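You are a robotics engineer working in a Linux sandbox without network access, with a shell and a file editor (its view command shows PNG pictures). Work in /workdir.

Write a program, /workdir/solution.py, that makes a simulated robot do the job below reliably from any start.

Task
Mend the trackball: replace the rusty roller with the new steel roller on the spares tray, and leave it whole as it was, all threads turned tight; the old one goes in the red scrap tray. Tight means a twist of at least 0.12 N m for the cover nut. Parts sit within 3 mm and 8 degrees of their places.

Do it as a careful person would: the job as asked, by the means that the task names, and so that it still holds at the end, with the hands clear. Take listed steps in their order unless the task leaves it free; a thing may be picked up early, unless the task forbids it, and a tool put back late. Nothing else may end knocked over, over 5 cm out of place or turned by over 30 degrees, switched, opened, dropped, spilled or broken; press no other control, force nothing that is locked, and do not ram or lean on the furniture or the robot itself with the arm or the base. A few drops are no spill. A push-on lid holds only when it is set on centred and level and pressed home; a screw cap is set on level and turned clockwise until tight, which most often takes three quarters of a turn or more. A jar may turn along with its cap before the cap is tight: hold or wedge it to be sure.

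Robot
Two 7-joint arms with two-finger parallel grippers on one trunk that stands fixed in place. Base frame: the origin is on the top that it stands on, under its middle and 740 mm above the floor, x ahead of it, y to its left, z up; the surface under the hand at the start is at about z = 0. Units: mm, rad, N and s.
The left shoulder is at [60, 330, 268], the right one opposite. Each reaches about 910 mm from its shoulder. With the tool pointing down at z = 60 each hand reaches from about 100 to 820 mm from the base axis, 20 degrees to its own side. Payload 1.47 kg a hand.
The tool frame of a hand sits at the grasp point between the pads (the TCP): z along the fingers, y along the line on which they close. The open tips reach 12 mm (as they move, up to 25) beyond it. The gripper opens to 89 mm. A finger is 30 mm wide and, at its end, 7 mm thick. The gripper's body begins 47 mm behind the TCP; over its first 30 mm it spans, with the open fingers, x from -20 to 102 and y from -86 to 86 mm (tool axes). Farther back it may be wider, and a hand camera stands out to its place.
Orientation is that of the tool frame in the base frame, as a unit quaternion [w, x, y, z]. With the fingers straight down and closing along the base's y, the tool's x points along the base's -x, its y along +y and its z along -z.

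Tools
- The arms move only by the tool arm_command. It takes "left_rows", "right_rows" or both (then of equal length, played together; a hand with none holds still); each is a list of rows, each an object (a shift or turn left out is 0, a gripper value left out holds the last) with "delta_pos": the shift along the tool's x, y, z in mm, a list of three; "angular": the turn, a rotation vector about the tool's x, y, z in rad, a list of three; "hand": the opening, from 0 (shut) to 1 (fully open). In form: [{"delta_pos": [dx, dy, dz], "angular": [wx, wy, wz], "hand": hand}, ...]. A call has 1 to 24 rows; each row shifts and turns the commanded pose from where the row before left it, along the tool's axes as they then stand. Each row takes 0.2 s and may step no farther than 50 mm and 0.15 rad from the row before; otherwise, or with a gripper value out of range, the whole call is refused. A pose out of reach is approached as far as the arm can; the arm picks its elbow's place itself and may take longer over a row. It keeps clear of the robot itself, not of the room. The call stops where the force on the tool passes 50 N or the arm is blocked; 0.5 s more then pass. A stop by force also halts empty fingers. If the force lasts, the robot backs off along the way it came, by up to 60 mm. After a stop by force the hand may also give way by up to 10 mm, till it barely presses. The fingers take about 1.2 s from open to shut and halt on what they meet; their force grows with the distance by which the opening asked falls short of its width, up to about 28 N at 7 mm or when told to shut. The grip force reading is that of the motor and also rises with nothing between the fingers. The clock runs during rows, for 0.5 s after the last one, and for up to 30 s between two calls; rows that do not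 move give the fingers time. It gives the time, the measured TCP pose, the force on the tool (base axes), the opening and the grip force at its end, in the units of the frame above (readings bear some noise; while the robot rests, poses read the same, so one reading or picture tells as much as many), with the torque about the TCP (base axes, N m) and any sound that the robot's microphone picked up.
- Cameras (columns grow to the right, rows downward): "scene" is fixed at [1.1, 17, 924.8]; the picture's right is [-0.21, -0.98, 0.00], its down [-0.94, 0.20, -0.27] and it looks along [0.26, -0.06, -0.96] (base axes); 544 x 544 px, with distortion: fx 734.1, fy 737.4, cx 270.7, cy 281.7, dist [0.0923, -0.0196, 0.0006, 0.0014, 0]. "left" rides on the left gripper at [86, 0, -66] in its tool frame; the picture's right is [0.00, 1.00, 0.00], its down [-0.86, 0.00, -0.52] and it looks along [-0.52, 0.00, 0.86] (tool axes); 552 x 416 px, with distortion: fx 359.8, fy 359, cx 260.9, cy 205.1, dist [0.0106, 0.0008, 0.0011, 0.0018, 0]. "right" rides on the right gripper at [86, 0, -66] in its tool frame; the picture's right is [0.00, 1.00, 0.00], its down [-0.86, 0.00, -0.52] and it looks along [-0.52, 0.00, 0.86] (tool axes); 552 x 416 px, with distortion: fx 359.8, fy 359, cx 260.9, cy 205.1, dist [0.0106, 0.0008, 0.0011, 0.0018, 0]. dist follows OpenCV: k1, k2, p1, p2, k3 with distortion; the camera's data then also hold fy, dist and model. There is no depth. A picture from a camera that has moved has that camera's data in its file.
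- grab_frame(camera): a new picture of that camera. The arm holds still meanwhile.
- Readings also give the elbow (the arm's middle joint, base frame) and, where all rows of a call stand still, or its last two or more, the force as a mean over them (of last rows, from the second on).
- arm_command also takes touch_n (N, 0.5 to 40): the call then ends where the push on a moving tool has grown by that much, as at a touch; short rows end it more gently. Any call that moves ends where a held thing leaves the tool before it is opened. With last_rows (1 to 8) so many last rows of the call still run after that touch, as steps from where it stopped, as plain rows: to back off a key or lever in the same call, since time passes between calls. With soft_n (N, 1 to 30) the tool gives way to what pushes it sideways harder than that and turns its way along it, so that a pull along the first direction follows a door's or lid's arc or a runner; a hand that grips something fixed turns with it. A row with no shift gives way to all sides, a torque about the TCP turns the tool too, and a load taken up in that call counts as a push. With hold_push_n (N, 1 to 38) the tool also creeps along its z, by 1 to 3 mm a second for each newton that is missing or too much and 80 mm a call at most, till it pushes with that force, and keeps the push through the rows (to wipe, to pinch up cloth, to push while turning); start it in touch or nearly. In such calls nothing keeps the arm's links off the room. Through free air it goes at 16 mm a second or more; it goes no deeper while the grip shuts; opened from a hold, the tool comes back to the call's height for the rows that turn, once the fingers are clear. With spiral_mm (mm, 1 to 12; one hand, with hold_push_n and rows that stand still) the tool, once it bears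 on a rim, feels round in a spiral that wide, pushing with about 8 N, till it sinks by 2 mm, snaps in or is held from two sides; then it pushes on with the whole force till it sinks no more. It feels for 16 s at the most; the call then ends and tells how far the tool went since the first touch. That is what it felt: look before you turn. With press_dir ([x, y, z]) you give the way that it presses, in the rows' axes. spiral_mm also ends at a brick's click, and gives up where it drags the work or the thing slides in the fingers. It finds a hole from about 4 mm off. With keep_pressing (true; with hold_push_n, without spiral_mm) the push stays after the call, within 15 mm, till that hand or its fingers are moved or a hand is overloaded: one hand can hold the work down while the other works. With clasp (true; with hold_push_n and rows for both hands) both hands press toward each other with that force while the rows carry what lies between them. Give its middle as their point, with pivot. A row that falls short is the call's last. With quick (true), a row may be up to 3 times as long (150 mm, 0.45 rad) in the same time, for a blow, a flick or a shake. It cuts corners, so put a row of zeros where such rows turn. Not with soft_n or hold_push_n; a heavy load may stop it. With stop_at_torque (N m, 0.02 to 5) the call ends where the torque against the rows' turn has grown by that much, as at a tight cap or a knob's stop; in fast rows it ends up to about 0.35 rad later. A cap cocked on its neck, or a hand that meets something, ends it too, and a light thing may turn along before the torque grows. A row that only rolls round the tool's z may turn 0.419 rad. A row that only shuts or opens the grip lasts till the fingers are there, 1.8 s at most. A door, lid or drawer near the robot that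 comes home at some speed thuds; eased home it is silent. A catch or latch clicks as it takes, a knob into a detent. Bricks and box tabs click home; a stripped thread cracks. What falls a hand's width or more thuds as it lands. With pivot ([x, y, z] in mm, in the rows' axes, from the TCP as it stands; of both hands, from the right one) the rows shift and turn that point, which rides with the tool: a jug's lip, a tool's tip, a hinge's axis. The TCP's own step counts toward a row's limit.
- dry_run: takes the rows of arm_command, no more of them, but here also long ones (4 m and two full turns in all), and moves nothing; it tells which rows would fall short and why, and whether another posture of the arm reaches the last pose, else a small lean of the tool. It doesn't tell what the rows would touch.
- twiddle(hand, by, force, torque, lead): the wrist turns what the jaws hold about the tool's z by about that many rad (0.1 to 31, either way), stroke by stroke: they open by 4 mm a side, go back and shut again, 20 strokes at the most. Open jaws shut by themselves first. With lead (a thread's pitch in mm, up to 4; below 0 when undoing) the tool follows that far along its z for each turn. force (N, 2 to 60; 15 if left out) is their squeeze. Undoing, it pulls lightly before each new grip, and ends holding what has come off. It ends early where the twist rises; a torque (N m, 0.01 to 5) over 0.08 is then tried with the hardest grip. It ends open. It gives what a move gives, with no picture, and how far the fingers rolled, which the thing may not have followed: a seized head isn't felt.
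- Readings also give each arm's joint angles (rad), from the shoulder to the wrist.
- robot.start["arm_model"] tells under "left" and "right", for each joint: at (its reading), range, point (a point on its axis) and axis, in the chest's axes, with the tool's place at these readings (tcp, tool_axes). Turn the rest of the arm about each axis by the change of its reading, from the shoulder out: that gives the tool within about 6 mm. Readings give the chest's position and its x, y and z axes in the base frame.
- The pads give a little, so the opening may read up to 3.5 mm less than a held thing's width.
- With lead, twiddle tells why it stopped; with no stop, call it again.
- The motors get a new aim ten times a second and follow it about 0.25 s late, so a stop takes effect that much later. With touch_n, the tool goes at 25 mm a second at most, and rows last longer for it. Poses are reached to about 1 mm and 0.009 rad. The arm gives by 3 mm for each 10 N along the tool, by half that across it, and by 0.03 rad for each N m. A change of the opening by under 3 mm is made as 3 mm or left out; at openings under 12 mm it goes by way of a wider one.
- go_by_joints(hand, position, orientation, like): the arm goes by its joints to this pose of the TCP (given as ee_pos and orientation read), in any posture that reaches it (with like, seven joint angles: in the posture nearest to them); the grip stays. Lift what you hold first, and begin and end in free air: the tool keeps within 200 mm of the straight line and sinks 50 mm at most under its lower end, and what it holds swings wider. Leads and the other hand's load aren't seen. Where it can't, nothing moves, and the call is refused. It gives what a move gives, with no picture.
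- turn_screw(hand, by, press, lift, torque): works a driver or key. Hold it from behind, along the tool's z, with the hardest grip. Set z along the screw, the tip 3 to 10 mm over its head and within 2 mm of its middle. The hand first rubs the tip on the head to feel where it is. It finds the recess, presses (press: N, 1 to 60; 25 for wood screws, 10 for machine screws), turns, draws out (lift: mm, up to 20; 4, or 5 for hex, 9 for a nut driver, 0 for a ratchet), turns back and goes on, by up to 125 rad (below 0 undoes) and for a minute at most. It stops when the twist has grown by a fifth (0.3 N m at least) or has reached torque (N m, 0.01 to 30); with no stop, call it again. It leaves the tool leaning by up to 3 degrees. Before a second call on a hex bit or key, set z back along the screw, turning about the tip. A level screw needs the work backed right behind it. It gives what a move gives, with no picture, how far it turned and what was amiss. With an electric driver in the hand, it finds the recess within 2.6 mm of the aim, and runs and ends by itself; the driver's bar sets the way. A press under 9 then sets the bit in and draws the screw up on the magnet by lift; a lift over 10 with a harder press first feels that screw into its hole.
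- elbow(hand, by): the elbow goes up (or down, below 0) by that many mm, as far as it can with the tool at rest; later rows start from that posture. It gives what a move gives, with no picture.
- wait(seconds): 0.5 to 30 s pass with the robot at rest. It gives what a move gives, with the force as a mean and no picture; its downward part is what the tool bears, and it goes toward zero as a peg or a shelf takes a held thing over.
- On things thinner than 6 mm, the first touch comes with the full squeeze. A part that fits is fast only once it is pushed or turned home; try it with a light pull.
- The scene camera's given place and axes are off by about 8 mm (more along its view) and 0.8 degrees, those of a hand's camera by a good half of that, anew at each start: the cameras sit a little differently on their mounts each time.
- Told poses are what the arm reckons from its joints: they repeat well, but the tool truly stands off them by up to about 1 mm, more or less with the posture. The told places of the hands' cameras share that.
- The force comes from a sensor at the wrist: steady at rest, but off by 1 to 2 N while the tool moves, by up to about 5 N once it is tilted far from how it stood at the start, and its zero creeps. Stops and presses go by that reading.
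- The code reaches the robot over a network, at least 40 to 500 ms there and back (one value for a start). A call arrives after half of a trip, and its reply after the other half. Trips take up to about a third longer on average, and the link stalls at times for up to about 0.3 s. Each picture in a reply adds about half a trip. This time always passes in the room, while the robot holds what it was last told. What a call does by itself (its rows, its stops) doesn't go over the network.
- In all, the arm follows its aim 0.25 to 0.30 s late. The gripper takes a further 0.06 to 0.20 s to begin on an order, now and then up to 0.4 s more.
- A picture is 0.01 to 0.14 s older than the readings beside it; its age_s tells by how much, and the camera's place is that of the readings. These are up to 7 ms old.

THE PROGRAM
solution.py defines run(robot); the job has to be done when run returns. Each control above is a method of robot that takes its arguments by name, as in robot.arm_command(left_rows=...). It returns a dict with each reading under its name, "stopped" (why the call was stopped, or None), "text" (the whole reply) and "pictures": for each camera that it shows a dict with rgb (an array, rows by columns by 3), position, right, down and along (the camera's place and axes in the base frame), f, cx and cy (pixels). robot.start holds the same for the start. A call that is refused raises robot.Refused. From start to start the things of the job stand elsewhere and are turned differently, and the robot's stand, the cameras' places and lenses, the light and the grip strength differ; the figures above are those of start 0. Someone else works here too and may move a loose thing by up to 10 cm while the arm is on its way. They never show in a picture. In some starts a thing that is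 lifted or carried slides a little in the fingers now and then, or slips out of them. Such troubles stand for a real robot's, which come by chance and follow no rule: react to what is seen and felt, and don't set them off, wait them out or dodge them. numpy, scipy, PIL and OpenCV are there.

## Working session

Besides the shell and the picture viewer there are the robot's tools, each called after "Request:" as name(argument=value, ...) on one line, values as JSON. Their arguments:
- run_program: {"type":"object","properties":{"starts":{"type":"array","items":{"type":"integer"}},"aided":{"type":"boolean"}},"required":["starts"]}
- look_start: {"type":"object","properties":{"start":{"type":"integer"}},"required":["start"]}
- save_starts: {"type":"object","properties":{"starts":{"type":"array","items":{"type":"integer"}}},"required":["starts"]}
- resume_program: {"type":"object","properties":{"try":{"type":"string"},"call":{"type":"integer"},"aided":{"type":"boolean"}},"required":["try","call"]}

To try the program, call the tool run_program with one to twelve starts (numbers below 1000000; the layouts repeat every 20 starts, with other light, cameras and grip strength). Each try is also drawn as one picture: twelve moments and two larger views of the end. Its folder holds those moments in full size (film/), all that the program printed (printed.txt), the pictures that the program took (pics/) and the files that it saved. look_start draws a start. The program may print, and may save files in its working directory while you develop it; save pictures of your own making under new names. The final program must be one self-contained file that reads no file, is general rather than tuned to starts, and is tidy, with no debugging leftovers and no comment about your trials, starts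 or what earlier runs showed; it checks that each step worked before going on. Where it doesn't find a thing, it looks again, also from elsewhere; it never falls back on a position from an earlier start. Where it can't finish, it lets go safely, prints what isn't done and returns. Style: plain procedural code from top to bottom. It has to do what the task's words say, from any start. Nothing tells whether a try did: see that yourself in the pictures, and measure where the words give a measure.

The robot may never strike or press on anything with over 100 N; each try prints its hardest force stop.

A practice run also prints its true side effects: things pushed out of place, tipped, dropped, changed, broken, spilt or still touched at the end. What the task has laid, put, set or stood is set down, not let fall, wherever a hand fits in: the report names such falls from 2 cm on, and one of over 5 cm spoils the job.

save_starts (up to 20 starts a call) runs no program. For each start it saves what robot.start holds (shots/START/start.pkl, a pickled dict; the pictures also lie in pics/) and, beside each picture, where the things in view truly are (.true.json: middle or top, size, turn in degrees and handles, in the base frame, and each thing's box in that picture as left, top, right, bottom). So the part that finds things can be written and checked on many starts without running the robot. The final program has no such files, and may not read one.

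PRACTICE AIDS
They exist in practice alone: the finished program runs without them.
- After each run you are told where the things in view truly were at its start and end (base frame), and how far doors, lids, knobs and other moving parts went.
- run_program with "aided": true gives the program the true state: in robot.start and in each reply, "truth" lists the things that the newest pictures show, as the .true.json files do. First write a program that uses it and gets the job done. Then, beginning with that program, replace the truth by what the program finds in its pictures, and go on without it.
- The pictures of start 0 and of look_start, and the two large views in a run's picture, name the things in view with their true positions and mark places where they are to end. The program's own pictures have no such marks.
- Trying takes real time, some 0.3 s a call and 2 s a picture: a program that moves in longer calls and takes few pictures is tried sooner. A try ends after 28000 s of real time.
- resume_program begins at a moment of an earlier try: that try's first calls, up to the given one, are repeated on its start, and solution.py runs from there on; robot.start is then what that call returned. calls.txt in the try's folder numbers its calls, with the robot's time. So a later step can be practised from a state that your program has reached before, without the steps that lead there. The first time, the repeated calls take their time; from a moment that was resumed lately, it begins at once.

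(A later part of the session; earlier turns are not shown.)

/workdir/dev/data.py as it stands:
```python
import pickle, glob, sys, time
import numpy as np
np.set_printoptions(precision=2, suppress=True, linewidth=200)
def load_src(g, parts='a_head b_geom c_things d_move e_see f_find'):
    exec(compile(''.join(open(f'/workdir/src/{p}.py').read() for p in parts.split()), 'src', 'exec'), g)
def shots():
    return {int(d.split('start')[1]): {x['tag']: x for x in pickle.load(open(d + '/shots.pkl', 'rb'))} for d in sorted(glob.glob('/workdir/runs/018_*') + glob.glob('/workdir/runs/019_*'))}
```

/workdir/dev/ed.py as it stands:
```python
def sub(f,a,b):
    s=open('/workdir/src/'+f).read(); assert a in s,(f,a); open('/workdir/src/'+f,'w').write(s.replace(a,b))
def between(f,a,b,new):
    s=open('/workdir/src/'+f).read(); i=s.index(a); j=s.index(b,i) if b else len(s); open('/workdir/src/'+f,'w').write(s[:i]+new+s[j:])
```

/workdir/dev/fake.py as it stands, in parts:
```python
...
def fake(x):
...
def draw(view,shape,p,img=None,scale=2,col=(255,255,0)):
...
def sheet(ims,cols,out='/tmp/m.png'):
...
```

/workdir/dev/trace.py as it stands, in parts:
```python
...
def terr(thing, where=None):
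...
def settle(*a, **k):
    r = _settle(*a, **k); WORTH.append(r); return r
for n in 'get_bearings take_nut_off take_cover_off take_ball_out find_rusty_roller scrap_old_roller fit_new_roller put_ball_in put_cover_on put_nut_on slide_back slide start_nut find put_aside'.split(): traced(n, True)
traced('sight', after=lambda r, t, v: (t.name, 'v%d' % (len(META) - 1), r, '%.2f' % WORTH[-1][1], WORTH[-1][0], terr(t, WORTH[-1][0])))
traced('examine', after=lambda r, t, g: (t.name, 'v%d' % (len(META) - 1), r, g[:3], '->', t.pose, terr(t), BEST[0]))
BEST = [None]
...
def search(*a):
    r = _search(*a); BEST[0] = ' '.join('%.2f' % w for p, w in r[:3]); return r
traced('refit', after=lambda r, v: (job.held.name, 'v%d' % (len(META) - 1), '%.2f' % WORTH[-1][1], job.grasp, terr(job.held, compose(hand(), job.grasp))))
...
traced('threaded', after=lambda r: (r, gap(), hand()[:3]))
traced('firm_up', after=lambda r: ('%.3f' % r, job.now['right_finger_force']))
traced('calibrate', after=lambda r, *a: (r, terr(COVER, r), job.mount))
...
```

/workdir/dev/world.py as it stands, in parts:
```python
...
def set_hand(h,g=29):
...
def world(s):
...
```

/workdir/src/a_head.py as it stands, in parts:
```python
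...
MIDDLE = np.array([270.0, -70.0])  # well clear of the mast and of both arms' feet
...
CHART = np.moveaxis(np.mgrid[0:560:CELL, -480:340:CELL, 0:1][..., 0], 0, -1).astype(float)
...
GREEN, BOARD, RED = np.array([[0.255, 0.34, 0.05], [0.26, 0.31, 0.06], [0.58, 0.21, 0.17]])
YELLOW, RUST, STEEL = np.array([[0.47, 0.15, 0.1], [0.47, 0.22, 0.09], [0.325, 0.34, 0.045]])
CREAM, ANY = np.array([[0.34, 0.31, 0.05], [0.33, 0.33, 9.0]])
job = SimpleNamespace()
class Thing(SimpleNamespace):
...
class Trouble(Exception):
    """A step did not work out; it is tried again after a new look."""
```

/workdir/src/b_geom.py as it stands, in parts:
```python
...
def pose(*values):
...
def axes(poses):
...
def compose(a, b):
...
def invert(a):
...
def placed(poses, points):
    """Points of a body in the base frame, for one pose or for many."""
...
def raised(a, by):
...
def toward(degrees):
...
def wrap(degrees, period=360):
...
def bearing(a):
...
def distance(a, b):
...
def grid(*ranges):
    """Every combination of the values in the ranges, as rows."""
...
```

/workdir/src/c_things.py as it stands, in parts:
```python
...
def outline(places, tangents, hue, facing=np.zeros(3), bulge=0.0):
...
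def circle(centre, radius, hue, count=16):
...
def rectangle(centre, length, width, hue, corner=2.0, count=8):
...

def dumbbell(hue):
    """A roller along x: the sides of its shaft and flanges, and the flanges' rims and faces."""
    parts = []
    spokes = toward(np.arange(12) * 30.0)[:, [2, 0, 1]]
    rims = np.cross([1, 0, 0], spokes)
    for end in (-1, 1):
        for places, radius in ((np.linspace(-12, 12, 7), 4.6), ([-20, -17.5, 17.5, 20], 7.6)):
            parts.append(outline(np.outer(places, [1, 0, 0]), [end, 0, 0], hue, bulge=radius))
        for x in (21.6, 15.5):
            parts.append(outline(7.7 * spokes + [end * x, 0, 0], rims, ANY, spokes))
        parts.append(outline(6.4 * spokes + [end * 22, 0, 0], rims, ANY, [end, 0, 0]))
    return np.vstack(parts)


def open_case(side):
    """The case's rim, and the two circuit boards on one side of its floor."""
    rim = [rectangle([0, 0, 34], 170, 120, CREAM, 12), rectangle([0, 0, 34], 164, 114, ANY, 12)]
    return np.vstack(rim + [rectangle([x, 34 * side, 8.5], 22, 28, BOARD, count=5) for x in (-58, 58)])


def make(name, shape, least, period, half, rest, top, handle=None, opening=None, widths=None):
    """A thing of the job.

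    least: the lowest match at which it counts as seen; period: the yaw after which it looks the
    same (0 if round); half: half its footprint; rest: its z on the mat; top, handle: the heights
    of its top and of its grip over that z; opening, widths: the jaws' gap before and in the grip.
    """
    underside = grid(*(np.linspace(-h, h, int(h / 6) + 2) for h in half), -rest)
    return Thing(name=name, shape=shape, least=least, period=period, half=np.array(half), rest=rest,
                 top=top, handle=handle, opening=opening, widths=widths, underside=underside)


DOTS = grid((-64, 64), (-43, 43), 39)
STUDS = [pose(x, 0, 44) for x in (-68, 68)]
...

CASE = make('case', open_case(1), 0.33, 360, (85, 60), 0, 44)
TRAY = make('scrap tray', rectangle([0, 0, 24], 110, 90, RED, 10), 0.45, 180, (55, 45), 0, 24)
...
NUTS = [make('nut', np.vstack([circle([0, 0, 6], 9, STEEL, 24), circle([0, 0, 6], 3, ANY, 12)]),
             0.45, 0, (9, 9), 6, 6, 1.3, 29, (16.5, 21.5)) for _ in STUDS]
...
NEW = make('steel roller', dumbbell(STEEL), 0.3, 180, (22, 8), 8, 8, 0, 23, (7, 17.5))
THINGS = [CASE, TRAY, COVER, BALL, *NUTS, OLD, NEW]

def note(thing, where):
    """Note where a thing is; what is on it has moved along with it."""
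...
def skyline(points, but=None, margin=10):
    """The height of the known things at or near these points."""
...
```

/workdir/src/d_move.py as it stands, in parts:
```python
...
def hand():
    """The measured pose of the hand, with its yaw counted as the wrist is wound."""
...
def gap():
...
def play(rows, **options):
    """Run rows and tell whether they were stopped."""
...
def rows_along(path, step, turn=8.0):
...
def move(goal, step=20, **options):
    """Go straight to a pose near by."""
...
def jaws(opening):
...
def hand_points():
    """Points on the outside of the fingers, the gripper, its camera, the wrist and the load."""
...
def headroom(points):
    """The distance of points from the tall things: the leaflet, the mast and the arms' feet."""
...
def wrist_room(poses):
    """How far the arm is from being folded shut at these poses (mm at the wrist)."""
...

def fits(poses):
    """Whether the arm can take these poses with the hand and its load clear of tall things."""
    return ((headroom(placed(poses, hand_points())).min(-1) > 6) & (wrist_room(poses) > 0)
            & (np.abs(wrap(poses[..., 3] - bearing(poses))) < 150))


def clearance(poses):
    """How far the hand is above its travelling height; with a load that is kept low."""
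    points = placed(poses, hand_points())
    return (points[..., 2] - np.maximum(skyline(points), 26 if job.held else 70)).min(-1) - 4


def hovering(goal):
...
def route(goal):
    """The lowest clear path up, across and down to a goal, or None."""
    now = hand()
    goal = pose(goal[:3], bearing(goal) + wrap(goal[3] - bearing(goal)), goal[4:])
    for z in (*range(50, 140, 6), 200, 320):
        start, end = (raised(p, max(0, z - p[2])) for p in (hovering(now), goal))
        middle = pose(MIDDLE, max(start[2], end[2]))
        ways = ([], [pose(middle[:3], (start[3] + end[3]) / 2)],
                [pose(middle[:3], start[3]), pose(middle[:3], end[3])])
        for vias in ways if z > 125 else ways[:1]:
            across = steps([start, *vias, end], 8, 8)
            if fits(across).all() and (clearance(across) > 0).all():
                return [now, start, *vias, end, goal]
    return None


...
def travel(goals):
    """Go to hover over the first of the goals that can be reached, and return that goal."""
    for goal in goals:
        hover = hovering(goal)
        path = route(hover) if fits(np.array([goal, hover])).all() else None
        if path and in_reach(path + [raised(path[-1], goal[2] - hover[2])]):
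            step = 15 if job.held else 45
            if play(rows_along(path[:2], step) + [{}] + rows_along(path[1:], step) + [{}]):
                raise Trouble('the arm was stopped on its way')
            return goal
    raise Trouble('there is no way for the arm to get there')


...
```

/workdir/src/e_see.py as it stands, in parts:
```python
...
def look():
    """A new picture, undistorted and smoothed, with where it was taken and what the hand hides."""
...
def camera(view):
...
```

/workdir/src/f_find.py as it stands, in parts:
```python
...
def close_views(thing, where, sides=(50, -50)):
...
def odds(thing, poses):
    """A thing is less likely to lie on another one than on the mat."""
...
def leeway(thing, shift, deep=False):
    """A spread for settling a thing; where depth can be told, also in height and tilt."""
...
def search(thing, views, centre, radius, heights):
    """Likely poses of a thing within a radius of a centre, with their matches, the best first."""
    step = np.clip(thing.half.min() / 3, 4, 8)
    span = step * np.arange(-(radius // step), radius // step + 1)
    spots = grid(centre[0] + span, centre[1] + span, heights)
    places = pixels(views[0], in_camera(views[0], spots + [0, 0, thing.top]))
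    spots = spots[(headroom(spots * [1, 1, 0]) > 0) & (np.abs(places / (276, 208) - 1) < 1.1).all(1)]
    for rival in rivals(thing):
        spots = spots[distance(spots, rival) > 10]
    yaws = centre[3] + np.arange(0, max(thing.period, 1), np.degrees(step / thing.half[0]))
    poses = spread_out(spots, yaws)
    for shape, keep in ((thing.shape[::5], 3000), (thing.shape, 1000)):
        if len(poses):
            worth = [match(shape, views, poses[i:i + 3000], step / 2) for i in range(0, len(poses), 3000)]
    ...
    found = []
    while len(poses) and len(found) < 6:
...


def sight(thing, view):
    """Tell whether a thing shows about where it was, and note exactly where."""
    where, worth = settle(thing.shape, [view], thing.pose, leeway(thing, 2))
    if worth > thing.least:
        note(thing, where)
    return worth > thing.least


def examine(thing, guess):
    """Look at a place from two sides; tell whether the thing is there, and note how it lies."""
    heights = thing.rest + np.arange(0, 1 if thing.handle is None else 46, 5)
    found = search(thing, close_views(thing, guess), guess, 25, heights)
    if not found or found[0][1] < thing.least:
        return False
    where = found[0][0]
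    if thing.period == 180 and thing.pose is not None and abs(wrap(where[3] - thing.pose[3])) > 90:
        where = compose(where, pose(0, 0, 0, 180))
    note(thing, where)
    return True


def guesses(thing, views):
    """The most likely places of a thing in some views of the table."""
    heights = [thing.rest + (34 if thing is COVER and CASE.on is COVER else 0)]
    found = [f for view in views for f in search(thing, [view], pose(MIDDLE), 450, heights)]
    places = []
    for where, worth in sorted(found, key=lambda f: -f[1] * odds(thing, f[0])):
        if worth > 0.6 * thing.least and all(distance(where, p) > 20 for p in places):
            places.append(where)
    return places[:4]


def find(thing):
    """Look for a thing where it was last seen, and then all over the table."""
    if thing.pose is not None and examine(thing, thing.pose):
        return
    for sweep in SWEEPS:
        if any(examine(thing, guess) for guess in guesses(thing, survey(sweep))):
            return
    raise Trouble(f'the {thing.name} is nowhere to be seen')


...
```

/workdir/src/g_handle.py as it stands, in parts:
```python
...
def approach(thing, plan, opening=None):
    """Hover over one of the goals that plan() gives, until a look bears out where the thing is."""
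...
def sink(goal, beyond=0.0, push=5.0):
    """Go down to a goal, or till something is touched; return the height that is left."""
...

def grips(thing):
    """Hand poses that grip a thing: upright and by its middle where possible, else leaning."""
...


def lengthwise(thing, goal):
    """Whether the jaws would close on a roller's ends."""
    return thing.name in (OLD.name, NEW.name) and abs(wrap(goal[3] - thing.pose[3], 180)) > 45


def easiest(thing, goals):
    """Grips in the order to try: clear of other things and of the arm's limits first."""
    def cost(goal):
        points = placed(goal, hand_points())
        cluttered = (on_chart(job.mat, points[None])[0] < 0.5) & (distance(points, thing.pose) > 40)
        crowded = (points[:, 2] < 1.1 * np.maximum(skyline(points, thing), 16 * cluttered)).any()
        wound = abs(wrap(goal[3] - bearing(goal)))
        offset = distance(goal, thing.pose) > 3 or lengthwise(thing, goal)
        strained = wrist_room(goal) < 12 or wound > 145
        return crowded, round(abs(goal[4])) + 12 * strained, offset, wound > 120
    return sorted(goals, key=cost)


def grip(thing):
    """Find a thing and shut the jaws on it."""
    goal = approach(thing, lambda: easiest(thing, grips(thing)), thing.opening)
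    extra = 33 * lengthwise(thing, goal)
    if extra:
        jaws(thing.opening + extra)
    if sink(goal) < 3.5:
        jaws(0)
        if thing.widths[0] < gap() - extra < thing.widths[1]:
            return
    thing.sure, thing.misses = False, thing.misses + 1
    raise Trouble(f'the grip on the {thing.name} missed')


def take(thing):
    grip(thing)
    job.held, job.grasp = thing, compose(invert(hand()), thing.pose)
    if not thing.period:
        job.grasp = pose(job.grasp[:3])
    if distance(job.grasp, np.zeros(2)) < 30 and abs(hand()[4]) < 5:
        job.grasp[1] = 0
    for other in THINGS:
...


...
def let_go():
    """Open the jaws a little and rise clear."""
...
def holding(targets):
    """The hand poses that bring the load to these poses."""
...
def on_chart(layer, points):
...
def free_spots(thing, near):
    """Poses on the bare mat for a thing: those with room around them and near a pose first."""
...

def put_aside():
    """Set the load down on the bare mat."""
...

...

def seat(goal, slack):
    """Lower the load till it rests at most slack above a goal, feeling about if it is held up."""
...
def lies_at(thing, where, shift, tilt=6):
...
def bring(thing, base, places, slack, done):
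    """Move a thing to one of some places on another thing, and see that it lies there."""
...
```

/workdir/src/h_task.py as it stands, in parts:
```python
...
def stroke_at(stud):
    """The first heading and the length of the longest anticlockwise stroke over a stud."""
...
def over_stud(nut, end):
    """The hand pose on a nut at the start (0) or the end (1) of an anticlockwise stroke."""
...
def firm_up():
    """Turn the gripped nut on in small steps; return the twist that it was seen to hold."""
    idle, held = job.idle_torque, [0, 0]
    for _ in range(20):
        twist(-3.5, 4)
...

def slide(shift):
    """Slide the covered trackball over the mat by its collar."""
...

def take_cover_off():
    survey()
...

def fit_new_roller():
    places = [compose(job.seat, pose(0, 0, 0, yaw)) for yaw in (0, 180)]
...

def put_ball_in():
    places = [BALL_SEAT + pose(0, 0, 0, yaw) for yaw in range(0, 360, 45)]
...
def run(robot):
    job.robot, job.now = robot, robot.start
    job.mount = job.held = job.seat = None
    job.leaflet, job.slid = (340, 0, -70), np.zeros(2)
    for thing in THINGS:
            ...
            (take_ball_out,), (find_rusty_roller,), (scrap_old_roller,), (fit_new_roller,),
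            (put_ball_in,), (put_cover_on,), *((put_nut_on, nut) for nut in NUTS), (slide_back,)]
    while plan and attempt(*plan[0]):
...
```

Request:
resume_program(try="021_start8", call=52)

```text
start 8: the program ran to its end; ended at 108 s after 13 calls; force stops 0; side effects: tb cover is still touched; picture: runs/022_start8/film.png
truly, at the start (base frame, mm): trackball case middle [155.0, -106.0, 22.0], turned -77.0 degrees; steel roller middle [366.0, -159.0, 8.0], turned -35.0 degrees; ball middle [155.0, -106.0, 41.0], turned -77.0 degrees; trackball cover middle [155.0, -106.0, 46.0], turned -77.0 degrees; cover nut middle [139.0, -40.0, 44.0], turned -77.0 degrees; cover nut middle [170.0, -172.0, 44.0], turned -77.0 degrees; red scrap tray top [368.0, 79.0, 4.0], turned 83.0 degrees; leaflet middle [539.0, -145.0, 133.0], turned -92.0 degrees; spares tray middle [269.0, -369.0, 8.0], turned -82.0 degrees; scrap tray middle [368.0, 79.0, 12.0], turned -97.0 degrees
truly, at the end (base frame, mm): trackball case middle [175.0, -82.0, 25.0], turned -76.0 degrees; steel roller middle [366.0, -159.0, 8.0], turned -35.0 degrees; ball middle [175.0, -82.0, 44.0], turned -76.0 degrees; trackball cover middle [175.0, -82.0, 49.0], turned -76.0 degrees; cover nut middle [159.0, -16.0, 47.0], turned -76.0 degrees; cover nut middle [190.0, -148.0, 47.0], turned -76.0 degrees; red scrap tray top [368.0, 79.0, 4.0], turned 83.0 degrees; scrap tray middle [368.0, 79.0, 12.0], turned -97.0 degrees; spares tray middle [269.0, -369.0, 8.0], turned -82.0 degrees; leaflet middle [539.0, -145.0, 133.0], turned -92.0 degrees
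start [ 154.7 -105.8   64.6   13.6   -0.1   -0.2] [-0.8, 3.3, 0.1] [-0.25, -0.1, -0.25] 57.2 None
side [ 154.8 -105.8   64.6   13.6    0.2   -0.3] [-5.8, -2.3, 2.6] [0.09, 0.03, -0.16] 57.2 None
side [ 156.2 -105.    64.1   13.6    0.4   -0.8] [-8.3, -7.6, 7.2] [-0.24, 0.25, 0.06] 57.2 None
side [ 158.4 -102.6   63.4   13.7    0.6   -0.9] [-7.3, -10.0, 7.7] [-0.1, 0.26, 0.16] 57.2 None
up [ 160.1 -100.7   63.4   13.6    0.3   -0.7] [-0.3, -0.3, -10.4] [-0.06, -0.01, -0.04] 57.2 None
side [163.4 -94.8  63.3  13.4  -0.1  -0.5] [0.6, 0.1, -10.4] [-0.08, 0.03, 0.02] 57.2 None
side [165.4 -91.7  63.6  13.4  -0.1  -0.4] [0.1, 0.0, -10.6] [0.01, 0.0, -0.02] 57.2 None
up [166.1 -91.6  65.2  13.4  -0.1  -0.4] [0.5, 0.2, -10.5] [0.02, 0.03, -0.01] 57.2 None
up [165.7 -91.8  66.9  13.4  -0.1  -0.4] [0.2, 0.0, -10.8] [0.01, 0.02, -0.02] 57.2 None
up [165.4 -92.2  68.5  13.4  -0.1  -0.4] [0.2, 0.1, -10.9] [-0.01, 0.02, -0.01] 57.2 None
side [175.2 -81.6  72.6  13.4  -0.1  -0.4] [-0.1, -0.1, -10.8] [0.02, -0.03, 0.0] 57.2 None
down [175.4 -81.6  71.1  13.4  -0.1  -0.4] [0.0, 0.2, -10.9] [-0.01, -0.01, -0.01] 57.2 None
down [175.1 -82.1  68.   13.4  -0.1  -0.4] [0.1, 0.2, -10.7] [-0.01, -0.01, -0.01] 57.2 None
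down [175.3 -81.8  66.6  13.4  -0.1  -0.2] [0.0, 0.1, -10.9] [-0.01, -0.01, -0.01] 57.2 None
```

```bash
cd /workdir && grep -A3 "put_aside" runs/021_start5/log.txt | cut -c1-200; cat > /tmp/t30.py <<'EOF'
exec(open('/workdir/dev/world.py').read())
world(25)
print(job.leaflet)
job.leaflet=(464,0.02,-92)
set_hand(pose(250,-250,100,20),29)
nut=NUTS[1]
st=compose(CASE.pose,nut.stud); print(st, stroke_at(st), bearing(st))
g=over_stud(nut,0); h=hovering(g); print(g,h,fits(np.array([g,h])), route(h))
M=pickle.load(open('/workdir/runs/021_start19/meta.pkl','rb'))
world(39); job.leaflet=(450,-.05,-88)
h=M[-1]['hand']; print(h, M[-2]['hand']); set_hand(h,89)
print(headroom(placed(h,hand_points())).min(), wrist_room(h), wrap(h[3]-bearing(h)), clearance(h))
print([t for t in LAY[19] if 'roller' in t['name']])
EOF
python /tmp/t30.py; tail -22 runs/021_start19/calls.txt | head -14; python -c "
import cv2,numpy as np
ims=[cv2.imread(f'runs/021_start19/v{n:03d}.png') for n in (1,2,9,10)]
cv2.imwrite('/tmp/m.png',np.vstack([np.hstack(ims[:2]),np.hstack(ims[2:])]))"
```

```text
 189.5    > put_aside (call 107)
 200.2      sink left 0.2 xy [ 0.5 -0.2] [ 390.  -180.    28.3  174.2    0.     0. ] [0.1, 0.3, 0.1]
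 205.0  > take_nut_off nut (call 115)
 207.6    !! take_nut_off there is no way for the arm to get there
(np.float64(464.0), np.float64(0.02000000000000024), np.float64(-92.0))
[ 275.97 -155.37   44.   -124.      0.      0.  ] (np.float64(-96.04289624701113), 270) 38.95710375298888
[ 275.97 -155.37   66.3   -96.04    0.      0.  ] [ 275.97 -155.37   99.1   -96.04    0.      0.  ] [ True  True] [array([ 250., -250.,  100.,   20.,    0.,    0.]), array([ 250., -250.,  100.,   20.,    0.,    0.]), array([ 275.97, -155.37,   99.1 ,  -96.04,    0.  ,    0.  ]), array([ 275.97, -155.37,   99.1 ,  -96.04,    0.  ,    0.  ])]
[  85.7  -482.7   102.5  -126.35   14.85   -0.35] [ 108.8  -476.8   100.8   -25.85   14.91    0.23]
43.786975744747295 18.309776798601547 -45.90013412500724 0.19140835020574798
[{'name': 'steel roller', 'centre': [173.0, -239.0, 8.0], 'size': [44.0, 16.0, 16.0], 'yaw': -48.0, 'tilt': 0, 'foot_top_z': [0.0, 16.0]}]
35 58.5 s grab_frame
36 70.4 s arm_command
37 70.7 s dry_run
38 74.9 s arm_command
39 75.2 s grab_frame
40 75.7 s dry_run
41 79.7 s arm_command
42 79.9 s grab_frame
43 83.6 s arm_command
44 85.2 s arm_command
45 86.2 s arm_command
46 87.3 s arm_command
47 88.3 s arm_command
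48 89.4 s arm_command
```

View /tmp/m.png

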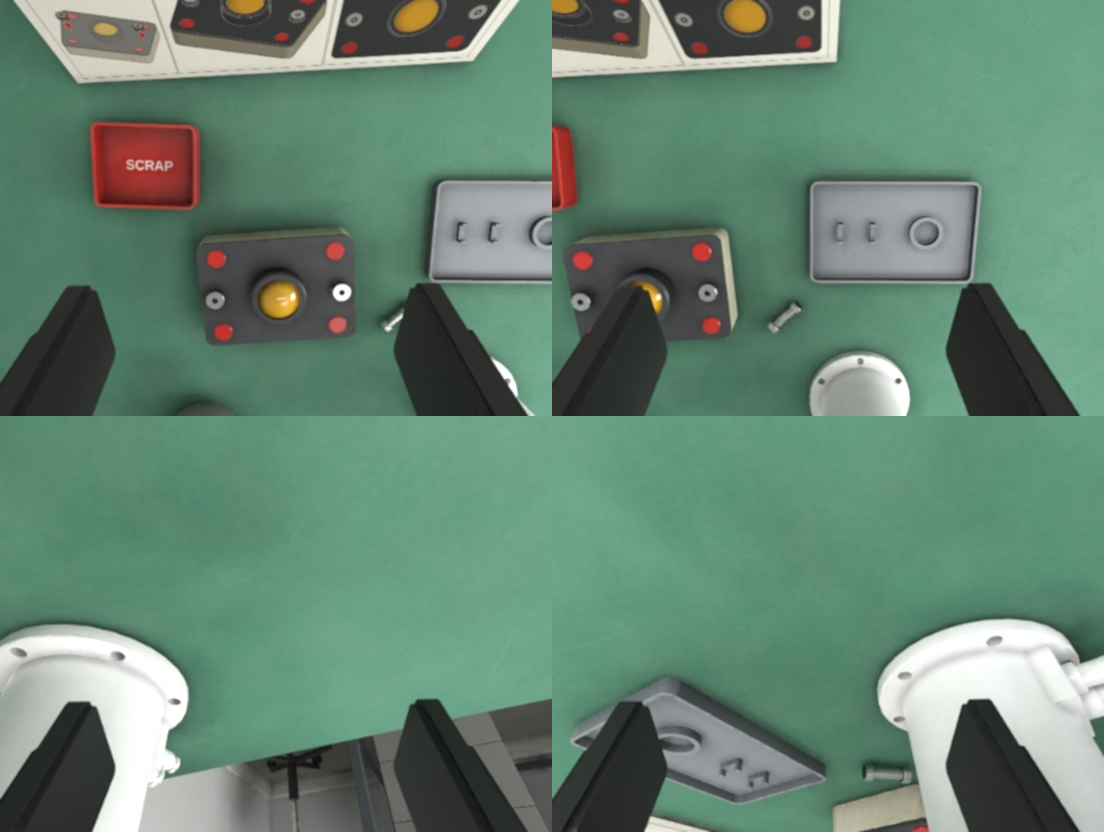

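```bash
cd /workdir && cp -r src src_v1 && cat > /tmp/e1.py <<'EOF'
exec(open('/workdir/dev/ed.py').read())
# ---- head
sub('a_head.py', '''    """A step did not work out; it is tried again after a new look."""
''', '''    """A step did not work out; it is tried again after a new look."""


class OutOfReach(Trouble):
    """The arm has no way to a place."""
''')
# ---- things
between('c_things.py', 'def dumbbell(hue):', 'def open_case', '''def sides(xs, radius, hue):
    """The two edges of a cylinder along x."""
    return np.vstack([outline(np.outer(xs, [1, 0, 0]), [way, 0, 0], hue, bulge=radius) for way in (-1, 1)])


def ring(x, radius, face=0):
    """A circle round x: a rim that shows from the side, or one on the face toward +x or -x."""
    spokes = toward(np.arange(12) * 30.0)[:, [2, 0, 1]]
    facing = [face, 0, 0] if face else spokes
    return outline(radius * spokes + [x, 0, 0], np.cross([1, 0, 0], spokes), ANY, facing)


def dumbbell(hue):
    """A roller along x: its shaft, its flanges and their faces."""
    return np.vstack([sides(np.linspace(-12, 12, 7), 4.6, hue), sides([-20, -17.5, 17.5, 20], 7.6, hue),
                      *(ring(x, 7.7) for x in (-21.6, -15.5, 15.5, 21.6)), ring(-22, 6.4, -1), ring(22, 6.4, 1)])


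''')
between('c_things.py', 'def make(', 'DOTS =', '''def form(shape, least, period, half, rest, top, handle=None, fallen=False):
    """One way in which a thing may lie.

    least: the lowest match at which it counts as seen; period: the yaw after which it looks the
    same (0 if round); half: half its footprint; rest: its z on the mat; top, handle: the heights
    of its top and of its grip over that z.
    """
    underside = grid(*(np.linspace(-h, h, int(h / 6) + 2) for h in half), -rest)
    return dict(shape=shape, least=least, period=period, half=np.array(half), rest=rest, top=top,
                handle=handle, fallen=fallen, underside=underside)


def make(name, *forms, opening=None, widths=None):
    """A thing of the job; opening and widths are the jaws' gap before and in the grip."""
    return Thing(name=name, forms=forms, opening=opening, widths=widths, **forms[0])


''')
between('c_things.py', "CASE = make(", "THINGS = [", '''NUT_FACE = np.vstack([circle([0, 0, 6], 9, STEEL, 24), circle([0, 0, 6], 3, ANY, 12)])
NUT_SIDE = np.vstack([sides(np.arange(-1, 6, 1.5), 9.1, STEEL), sides([-5, -3.5], 6.5, STEEL),
                      ring(6, 9), ring(-2, 9), ring(-6, 6.5), ring(6, 3, 1), ring(-6, 3, -1)])
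STANDING = form(NUT_FACE, 0.45, 0, (9, 9), 6, 6, 1.3)
ON_ITS_SIDE = form(NUT_SIDE, 0.35, 360, (6, 9), 9, 9, 0, fallen=True)
ON_ITS_HEAD = form(NUT_FACE, 0.4, 0, (9, 9), 2, 10, 4, fallen=True)
SPHERE = outline(np.zeros((32, 3)), toward(np.arange(32) * 11.25), YELLOW, bulge=25.1)

CASE = make('case', form(open_case(1), 0.33, 360, (85, 60), 0, 44))
TRAY = make('scrap tray', form(rectangle([0, 0, 24], 110, 90, RED, 10), 0.45, 180, (55, 45), 0, 24))
COVER = make('cover', form(np.vstack([circle(dot, 10, RED) for dot in DOTS]), 0.45, 180, (85, 60), -34, 38, 43),
             opening=75, widths=(53, 61))
BALL = make('ball', form(SPHERE, 0.4, 0, (25, 25), 25.5, 25.5, -5), opening=71, widths=(46, 54))
NUTS = [make('nut', STANDING, ON_ITS_SIDE, opening=29, widths=(16.5, 21.5)) for _ in STUDS]
OLD = make('rusty roller', form(dumbbell(RUST), 0.25, 180, (22, 8), 8, 8, 0), opening=23, widths=(7, 17.5))
NEW = make('steel roller', form(dumbbell(STEEL), 0.3, 180, (22, 8), 8, 8, 0), opening=23, widths=(7, 17.5))
''')
# ---- moving
between('d_move.py', 'def fits(poses):', 'def clearance', '''def leeway_at(poses):
    """How far the arm is from its limits, and the hand and its load from tall things (mm or degrees)."""
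    wound = np.abs(wrap(poses[..., 3] - bearing(poses)))
    return np.min([headroom(placed(poses, hand_points())).min(-1) - 6, wrist_room(poses),
                   150 - wound, bearing(poses) + 45], axis=0)


def fits(poses):
    return leeway_at(poses) > 0


''')
sub('d_move.py', '''    for z in (*range(50, 140, 6), 200, 320):''', '''    least = min(0, leeway_at(now)) - 2
    for z in (*range(50, 140, 6), 200, 320):''')
sub('d_move.py', "if fits(across).all() and (clearance(across) > 0).all():", "if leeway_at(across).min() > least and clearance(across).min() > 0:")
sub('d_move.py', "raise Trouble('there is no way for the arm to get there')", "raise OutOfReach('there is no way for the arm to get there')")
# ---- finding
sub('f_find.py', "    spots = spots[(headroom(spots * [1, 1, 0]) > 0) & (np.abs(places / (276, 208) - 1) < 1.1).all(1)]\n",
'''    spots = spots[(np.abs(places / (276, 208) - 1) < 1.1).all(1) & (bearing(spots) > -45)]
    spots = spots[headroom(np.linspace(spots * [1, 1, 0], camera(views[0])[:3], 16)).min(0) > 0]
''')
between('f_find.py', 'def sight(', 'def find(thing)', '''def sight(thing, view):
    """Tell whether a thing, or some of it, shows about where it was, and note exactly where."""
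    where, worth = settle(thing.shape, [view], thing.pose, leeway(thing, 2))
    if worth > 0.75 * thing.least:
        note(thing, where)
    return worth > 0.75 * thing.least


def each_form(thing):
    for option in thing.forms:
        vars(thing).update(option)
        yield option


def examine(thing, guess):
    """Look at a place from two sides; tell whether the thing is there, and note how it lies."""
    try:
        views = close_views(thing, guess)
    except OutOfReach:
        return False
    lifts = np.arange(0, 1 if thing.handle is None else 46, 5)
    found = [(worth / thing.least, where, option) for option in each_form(thing)
             for where, worth in search(thing, views, guess, 25, thing.rest + lifts)]
    worth, where, option = max(found, key=lambda f: f[0], default=(0, None, None))
    if worth < 1:
        return False
    vars(thing).update(ON_ITS_HEAD if option is STANDING and where[2] < 3.8 else option)
    if thing.period == 180 and thing.pose is not None and abs(wrap(where[3] - thing.pose[3])) > 90:
        where = compose(where, pose(0, 0, 0, 180))
    note(thing, where)
    return True


def guesses(thing, views):
    """The most likely places of a thing in some views of the table."""
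    lift = 34 if thing is COVER and CASE.on is COVER else 0
    found = [(worth / thing.least, where) for _ in each_form(thing) for view in views
             for where, worth in search(thing, [view], pose(MIDDLE), 450, thing.rest + lift)]
    places = []
    for worth, where in sorted(found, key=lambda f: -f[0] * odds(thing, f[1])):
        if worth > 0.6 and all(distance(where, p) > 20 for p in places):
            places.append(where)
    return places[:4]


''')
# ---- handling
between('g_handle.py', 'def grips(thing):', 'def grip(thing):', '''def lengthwise(thing, goal):
    """Whether the jaws would close on a roller's ends."""
    return thing in (OLD, NEW) and abs(wrap(goal[3] - thing.pose[3], 180)) > 45


def crowded(goal, thing):
    """Whether the hand would meet anything but this thing at a goal."""
    points = placed(goal, hand_points())
    cluttered = (on_chart(job.mat, points[None])[0] < 0.5) & (distance(points, goal) > 40)
    return (points[:, 2] < 1.1 * np.maximum(skyline(points, thing), 16 * cluttered)).any()


def grips(thing):
    """Hand poses that grip a thing, those that are clear, upright and by its middle first."""
    def grip_at(along, turn, pitch, offset=10):
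        middle = placed(thing.pose, np.array([[along, 0, thing.handle]]))[0]
        return compose(pose(middle, thing.pose[3] + turn, pitch), pose(-offset * np.sign(pitch), 0, 21))

    def cost(goal):
        wound = abs(wrap(goal[3] - bearing(goal)))
        offset = distance(goal, thing.pose) > 3 or lengthwise(thing, goal)
        strained = wrist_room(goal) < 12 or wound > 145
        return crowded(goal, thing), round(abs(goal[4])) + 12 * strained, offset, wound > 120

    turns = (90, -90) if thing is COVER else (0, 180) if thing.period else range(0, 360, 30)
    handles = odd = [(0, turn) for turn in turns]
    if thing in (OLD, NEW):
        high = -19 * np.copysign(1, thing.pose[4])
        odd = [(high, 0), (high, 180), (-high, 0), (-high, 180), (0, 90), (0, -90)]
        handles = odd if abs(thing.pose[4]) > 8 or thing.misses % 3 == 2 else handles + odd
    goals = [grip_at(*handle, pitch) for pitch in (0, -15, -25, 15, -35, 25, -45, 35)
             for handle in (odd if pitch else handles)]
    righting = [grip_at(0, turn, 25, 6) for turn in turns if thing.fallen and not (thing.period and turn)]
    return [goal for goal in sorted(righting, key=cost) if not crowded(goal, thing)] + sorted(goals, key=cost)


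''')
sub('g_handle.py', "lambda: easiest(thing, grips(thing))", "lambda: grips(thing)")
sub('g_handle.py', '''    job.held, job.grasp = thing, compose(invert(hand()), thing.pose)
    if not thing.period:
        job.grasp = pose(job.grasp[:3])
''', '''    if not thing.period:
        thing.pose = pose(thing.pose[:3], hand()[3])
    job.held, job.grasp = thing, compose(invert(hand()), thing.pose)
''')
between('g_handle.py', 'def put_aside():', 'def seat(', '''def set_downs(thing):
    """Hand poses that set the load on the mat; a fallen nut is turned toward standing if it can be."""
    near = pose(MIDDLE + [70, 0], 0, 40) if thing.fallen else compose(hand(), job.grasp)
    spots = free_spots(thing, near)[:600]
    if thing.fallen:
        for goal in holding(spots + pose(0, 0, 0, 0, -75)):
            goal = raised(goal, 1 - placed(goal, hand_points())[:, 2].min())
            if abs(goal[4]) < 55 and abs(goal[5]) < 20 and not crowded(goal, thing):
                yield goal
    yield from holding(spots)


def put_aside():
    """Set the load down on the bare mat."""
    thing = job.held
    for _ in range(4):
        goal = travel(set_downs(thing))
        if sink(goal, 6, 2) < 5:
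            let_go()
            thing.pose, thing.sure = pose(thing.pose[:2], thing.rest, thing.pose[3]), not thing.fallen
            return
        blocked = compose(goal, job.grasp)
        job.mat[distance(CHART, blocked) < thing.half[1] + 10] = 0
    raise Trouble(f'there is no room to put the {thing.name} down')


def take_square(thing):
    """Take a thing upright and by its middle, if need be by way of a better spot on the mat."""
    for _ in range(5):
        take(thing)
        if (distance(job.grasp, np.zeros(2)) < 5 and np.abs(job.grasp[4:]).max() < 8
                and abs(hand()[4]) < 5 and not lengthwise(thing, hand()) and not thing.fallen):
            return
        put_aside()
    raise Trouble(f'the {thing.name} cannot be gripped squarely')


''')
# ---- task
between('h_task.py', 'def slide(shift):', 'def take_cover_off', '''def shift_trackball(shift):
    """Ease the covered trackball off the mat by its collar and set it down a little way off."""
    grip(COVER)
    before = hand()
    after = before + pose(shift)
    play(rows_along([before, raised(before, 5), raised(after, 5), after], 2), touch_n=25)
    moved = pose(hand()[:2] - before[:2])
    if gap() > COVER.widths[0]:
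        note(COVER, COVER.pose + moved)
    let_go()
    find(COVER)


def make_room():
    """If the hand cannot turn over both nuts, shift the trackball by the least that lets it."""
    def roomy(shift, spare, stroke):
        studs = [compose(CASE.pose + pose(shift), stud) for stud in STUDS]
        return all(wrist_room(pose(stud[:2], 66)) > spare and stroke_at(stud)[1] >= stroke for stud in studs)

    if not COVER.sure:
        find(COVER)
    jaws(NUTS[0].opening)
    if roomy([0, 0], 4, 90):
        return
    own = np.abs((CHART - CASE.pose[:3]) @ axes(CASE.pose))[..., :2] < CASE.half + 22
    bare = (job.mat | own.all(-1)) * (headroom(CHART) > 10)
    shifts = grid(np.arange(-150, 151, 6), np.arange(-150, 151, 6))
    for shift in shifts[np.argsort(np.hypot(*shifts.T))]:
        swept = placed(np.linspace(CASE.pose, CASE.pose + pose(shift), 8), CASE.underside)
        if on_chart(bare, swept).min() > 0.5 and roomy(shift, 12, 135):
            job.home = CASE.pose if job.home is None else job.home
            return shift_trackball(shift)
    raise Trouble('the nuts cannot be brought within reach')


def put_trackball_back():
    if job.home is not None and distance(job.home, CASE.pose) > 6:
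        shift_trackball(job.home[:2] - CASE.pose[:2])
        if distance(job.home, CASE.pose) > 6:
            raise Trouble('the trackball is not back in its place')


''')
sub('h_task.py', "job.mount = job.held = job.seat = None", "job.mount = job.held = job.seat = job.home = None")
sub('h_task.py', "job.leaflet, job.slid = (340, 0, -70), np.zeros(2)", "job.leaflet = 340, 0, -70")
sub('h_task.py', "(slide_back,)", "(put_trackball_back,)")
between('h_task.py', 'def fit_new_roller():', 'def put_ball_in', '''def press_home(places):
    """Press on the roller in its cradle with shut jaws, and rub it along if it stands proud."""
    goal = approach(CASE, lambda: [raised(compose(CASE.pose, place), 31) for place in places], 1)
    for rub in (3, -3, 5, -5):
        if sink(goal, 3, 4) < 5:
            return let_go()
        play(rows_along([hand(), compose(hand(), pose(rub))], 0.5), hold_push_n=3)
        move(raised(goal, 16))
    NEW.sure = False
    raise Trouble('the steel roller does not go down into its cradle')


def fit_new_roller():
    places = [compose(job.seat, pose(0, 0, 0, yaw)) for yaw in (0, 180)]
    bring(NEW, CASE, places, 10.5, lambda: lies_at(NEW, compose(CASE.pose, job.seat), 8, 18))
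    press_home(places)
    NEW.pose = compose(CASE.pose, job.seat)


''')
sub('h_task.py', '''    idle, held = job.idle_torque, [0, 0]''', '''    idle, held = job.idle_torque, [0, 0]
    job.series = held''')
s=open('/workdir/dev/trace.py').read()
s=s.replace("slide_back slide start_nut","put_trackball_back shift_trackball press_home start_nut").replace("('%.3f' % r, job.now['right_finger_force'])","('%.3f' % r, job.now['right_finger_force'], job.idle_torque, np.int32(np.round(np.array(job.series[2:]) * 100)))")
s=s.replace("g[:3], '->', t.pose, terr(t), BEST[0]))","g[:3], '->', t.pose, 'fallen' * t.fallen, terr(t), BEST[-len(t.forms):]))").replace("BEST[0] = ' '.join('%.2f' % w for p, w in r[:3])","BEST.append(' '.join('%.2f' % w for p, w in r[:2]))")
open('/workdir/dev/trace.py','w').write(s)
EOF
python /tmp/e1.py && ./build.sh && cat > /tmp/t31.py <<'EOF'
exec(open('/workdir/dev/world.py').read())
def run_views(d, ns):
    M=pickle.load(open(f'/workdir/runs/{d}/meta.pkl','rb')); V=[]
    for n in ns:
        m=M[n]; x=dict(hand=m['hand'],gap=m['gap'],pic=dict(m['pic'],rgb=cv2.imread(f'/workdir/runs/{d}/v{n:03d}.png')[...,::-1]))
        V.append(fake(x)); V[-1].truth=m['truth']
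    job.mount=M[-1]['mount']
    return V
if __name__=='__main__':
    world(33); job.mount=None; run_views('021_start13',[0]); job.leaflet=(364,.05,-130)
    nut=NUTS[0]; NUTS[1].sure=False
    ims=[]
    for ns in ((63,64),(71,72),(80,81),(88,89)):
        V=run_views('021_start13',ns)
        print([t for t in V[0].truth if t['name']=='cover nut' and t['tilt']>10])
        for o in each_form(nut):
            t=time.time(); r=search(nut,V,pose(265,-49,6),25,nut.rest+np.arange(0,46,5)); print(nut.fallen,[(p,round(float(w),2)) for p,w in r[:3]],time.time()-t)
        ims+= [draw(v,nut.shape,r[0][0],scale=4)[500:900,900:1300] for v in V]
    sheet(ims,4)
    V=run_views('021_start13',(60,61,62)); t=time.time(); print(guesses(nut,V),time.time()-t)
    world(39); job.mount=None; V=run_views('021_start19',(0,1,2)); NEW.pose=None; print(guesses(NEW,V))
EOF
python /tmp/t31.py
```

```text
1285 solution.py
[{'name': 'cover nut', 'centre': [266.0, -47.0, 9.0], 'size': [18.0, 18.0, 12.0], 'yaw': -159.0, 'tilt': 90, 'foot_top_z': [0.0, 19.0]}]
False [(array([265.48, -49.6 ,   4.84,  -0.  ,   0.  ,   0.  ]), 0.25), (array([265.7 , -49.35,   5.35,  -0.  ,   0.  ,  -0.  ]), 0.24), (array([265.68, -49.27,   5.36,   0.  ,  -0.  ,  -0.  ]), 0.24)] 0.9639155864715576
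True [(array([266.2 , -47.02,  10.87, 287.66,   0.48,  -0.  ]), 0.42), (array([266.17, -47.03,  10.77, 287.76,   0.74,  -0.  ]), 0.42), (array([266.16, -47.02,  10.81, 287.49,   0.75,  -0.  ]), 0.42)] 1.9251725673675537
[{'name': 'cover nut', 'centre': [266.0, -47.0, 9.0], 'size': [18.0, 18.0, 12.0], 'yaw': -159.0, 'tilt': 90, 'foot_top_z': [0.0, 19.0]}]
False [(array([266.03, -49.31,   5.75,   0.  ,  -0.  ,   0.  ]), 0.22), (array([266.03, -49.28,   5.81,  -0.  ,   0.  ,  -0.  ]), 0.21), (array([265.9 , -45.11,  13.32,  -0.  ,  -0.  ,  -0.  ]), 0.18)] 0.9655418395996094
True [(array([266.51, -47.29,  10.98, 288.27,  -0.02,   0.  ]), 0.41), (array([266.46, -47.31,  10.88, 287.96,  -0.03,   0.  ]), 0.4), (array([265.29, -40.28,  25.69, 106.78,  -8.27,  -0.  ]), 0.26)] 1.8687739372253418
[{'name': 'cover nut', 'centre': [266.0, -47.0, 9.0], 'size': [18.0, 18.0, 12.0], 'yaw': -159.0, 'tilt': 90, 'foot_top_z': [0.0, 19.0]}]
False [(array([265.77, -49.16,   5.79,  -0.  ,   0.  ,   0.  ]), 0.24), (array([265.74, -49.1 ,   5.91,  -0.  ,   0.  ,  -0.  ]), 0.24), (array([265.91, -44.66,  14.07,   0.  ,   0.  ,   0.  ]), 0.18)] 0.982872724533081
True [(array([266.35, -46.68,  11.5 , 288.11,   0.84,  -0.  ]), 0.41), (array([266.36, -46.68,  11.51, 287.89,   0.82,   0.  ]), 0.41), (array([266.8 , -46.19,  12.7 , 109.08, -11.54,   0.  ]), 0.33)] 1.9188663959503174
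[{'name': 'cover nut', 'centre': [266.0, -47.0, 9.0], 'size': [18.0, 18.0, 12.0], 'yaw': -159.0, 'tilt': 90, 'foot_top_z': [0.0, 19.0]}]
False [(array([265.91, -49.52,   5.12,  -0.  ,   0.  ,   0.  ]), 0.23), (array([265.89, -49.49,   5.2 ,   0.  ,   0.  ,  -0.  ]), 0.23), (array([266.06, -45.21,  13.11,  -0.  ,  -0.  ,   0.  ]), 0.17)] 0.9165894985198975
True [(array([266.76, -46.91,  11.23, 287.97,   2.04,  -0.  ]), 0.44), (array([266.57, -47.06,  10.83, 287.76,   1.27,  -0.  ]), 0.43), (array([266.59, -47.03,  10.89, 287.67,   1.28,   0.  ]), 0.43)] 1.889404535293579
[array([220.39,   0.85,   6.  ,  -0.  ,   0.  ,  -0.  ]), array([265.21, -47.83,   9.  , 295.91,  -0.  ,  -0.  ]), array([ 184.71, -400.95,    9.  ,   30.6 ,   -0.  ,    0.  ]), array([290.13, 165.55,   9.  , 240.16,   0.  ,   0.  ])] 6.628666400909424
[array([425.39,  67.39,   8.  , 175.15,   0.  ,  -0.  ]), array([ 173.61, -239.36,    8.  ,  132.88,    0.  ,   -0.  ]), array([425.53,  95.82,   8.  , 176.27,   0.  ,   0.  ]), array([ 224.96, -290.91,    8.  ,   82.74,   -0.  ,   -0.  ])]
```

View /tmp/m.png

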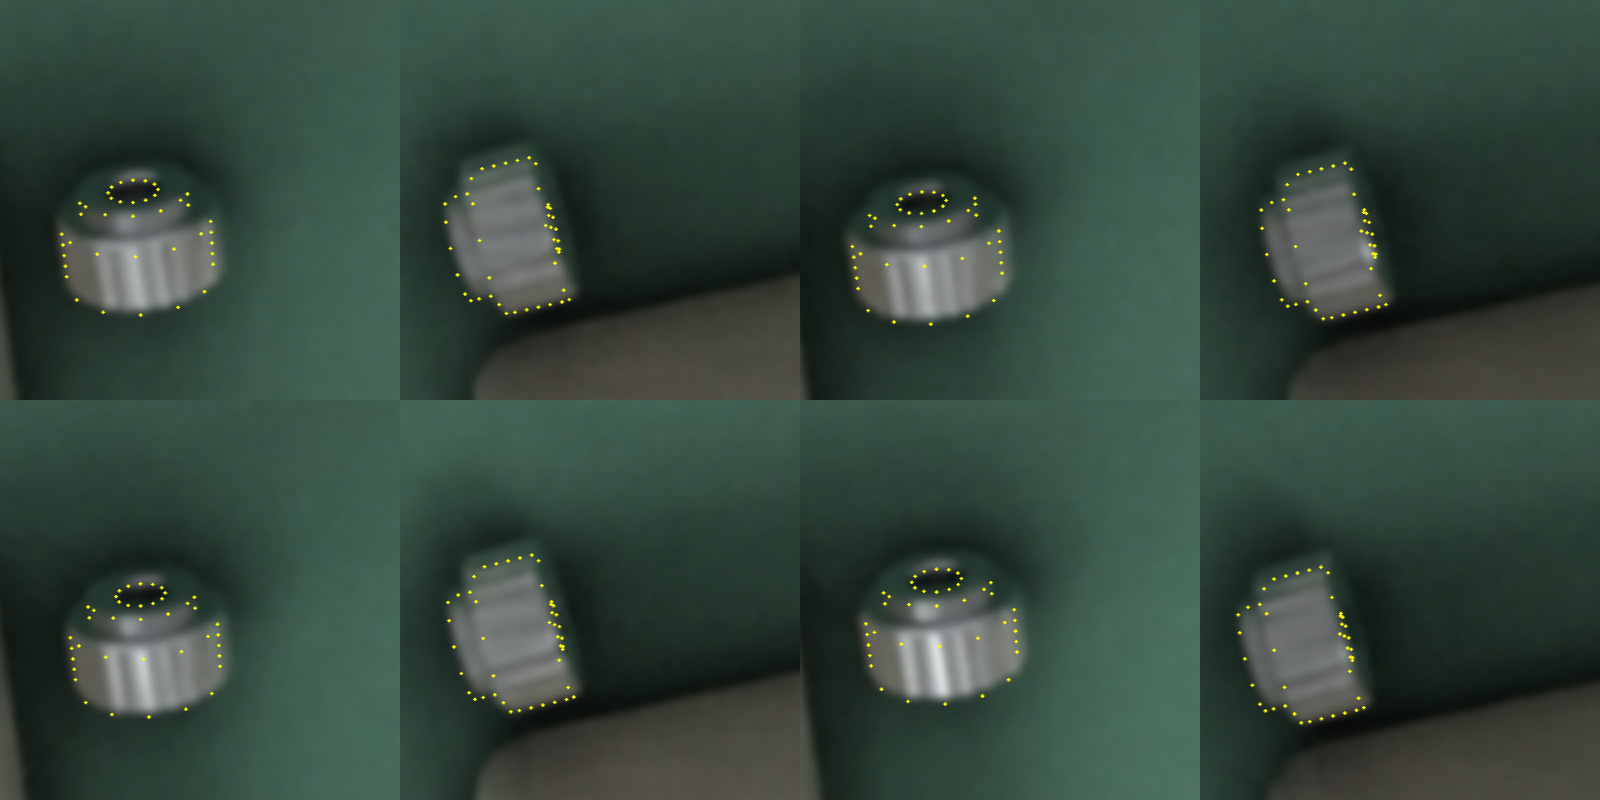

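```bash
cd /workdir && cat > /tmp/t32.py <<'EOF'
__name__='x'; exec(open('/tmp/t31.py').read())
world(33); job.mount=None; run_views('021_start13',[0])
VV=[run_views('021_start13',ns) for ns in ((63,64),(71,72),(80,81),(88,89))]
for R in (9.1,9.5,9.9):
  for lo in (-2,-2.5,-3):
    for rb in (6,6.5):
        sh=np.vstack([sides(np.linspace(lo+.8, 5.2, 5), R, STEEL), sides([-5, -4], rb, STEEL), ring(6, R), ring(lo, R), ring(-6, rb), ring(6, 3, 1), ring(-6, 3, -1)])
        r=[settle(sh,V,pose(266,-47,9,288),[1,1,2,5,5,0]) for V in VV]
        print(R,lo,rb,np.mean([p for p,w in r],0),np.round([w for p,w in r],2))
EOF
python /tmp/t32.py
```

```text
9.1 -2 6 [266.33 -46.94  11.16 288.22   2.4    0.  ] [0.42 0.4  0.42 0.41]
9.1 -2 6.5 [266.36 -47.04  10.94 288.12   0.8   -0.  ] [0.41 0.39 0.4  0.41]
9.1 -2.5 6 [266.32 -46.96  11.   287.89   2.78  -0.  ] [0.43 0.4  0.42 0.42]
9.1 -2.5 6.5 [266.34 -47.06  10.8  288.12   1.33  -0.  ] [0.42 0.4  0.41 0.42]
9.1 -3 6 [266.33 -47.03  10.85 287.84   2.88  -0.  ] [0.43 0.4  0.43 0.43]
9.1 -3 6.5 [266.35 -47.17  10.61 287.58   0.5   -0.  ] [0.42 0.4  0.42 0.42]
9.5 -2 6 [266.29 -46.96  10.98 288.3    2.62   0.  ] [0.42 0.41 0.42 0.41]
9.5 -2 6.5 [266.37 -47.07  10.78 288.22   0.87   0.  ] [0.41 0.39 0.4  0.41]
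9.5 -2.5 6 [266.3  -46.99  10.84 288.46   3.21   0.  ] [0.42 0.41 0.42 0.42]
9.5 -2.5 6.5 [266.34 -47.09  10.65 288.19   1.56  -0.  ] [0.42 0.4  0.4  0.41]
9.5 -3 6 [266.3  -47.06  10.66 288.39   3.19  -0.  ] [0.42 0.41 0.43 0.41]
9.5 -3 6.5 [266.42 -47.13  10.45 288.19   1.07   0.  ] [0.42 0.39 0.39 0.4 ]
9.9 -2 6 [266.67 -46.86  10.72 290.08   2.88  -0.  ] [0.4 0.4 0.4 0.4]
9.9 -2 6.5 [266.68 -46.95  10.52 289.64   1.71  -0.  ] [0.4  0.4  0.39 0.4 ]
9.9 -2.5 6 [266.66 -46.9   10.63 288.81   3.36   0.  ] [0.4  0.39 0.4  0.4 ]
9.9 -2.5 6.5 [266.65 -46.98  10.46 289.28   2.4   -0.  ] [0.4  0.4  0.39 0.39]
9.9 -3 6 [266.56 -47.05  10.34 289.9    3.35   0.  ] [0.4  0.39 0.39 0.39]
9.9 -3 6.5 [266.57 -47.12  10.19 289.78   2.27  -0.  ] [0.4  0.39 0.39 0.39]
```

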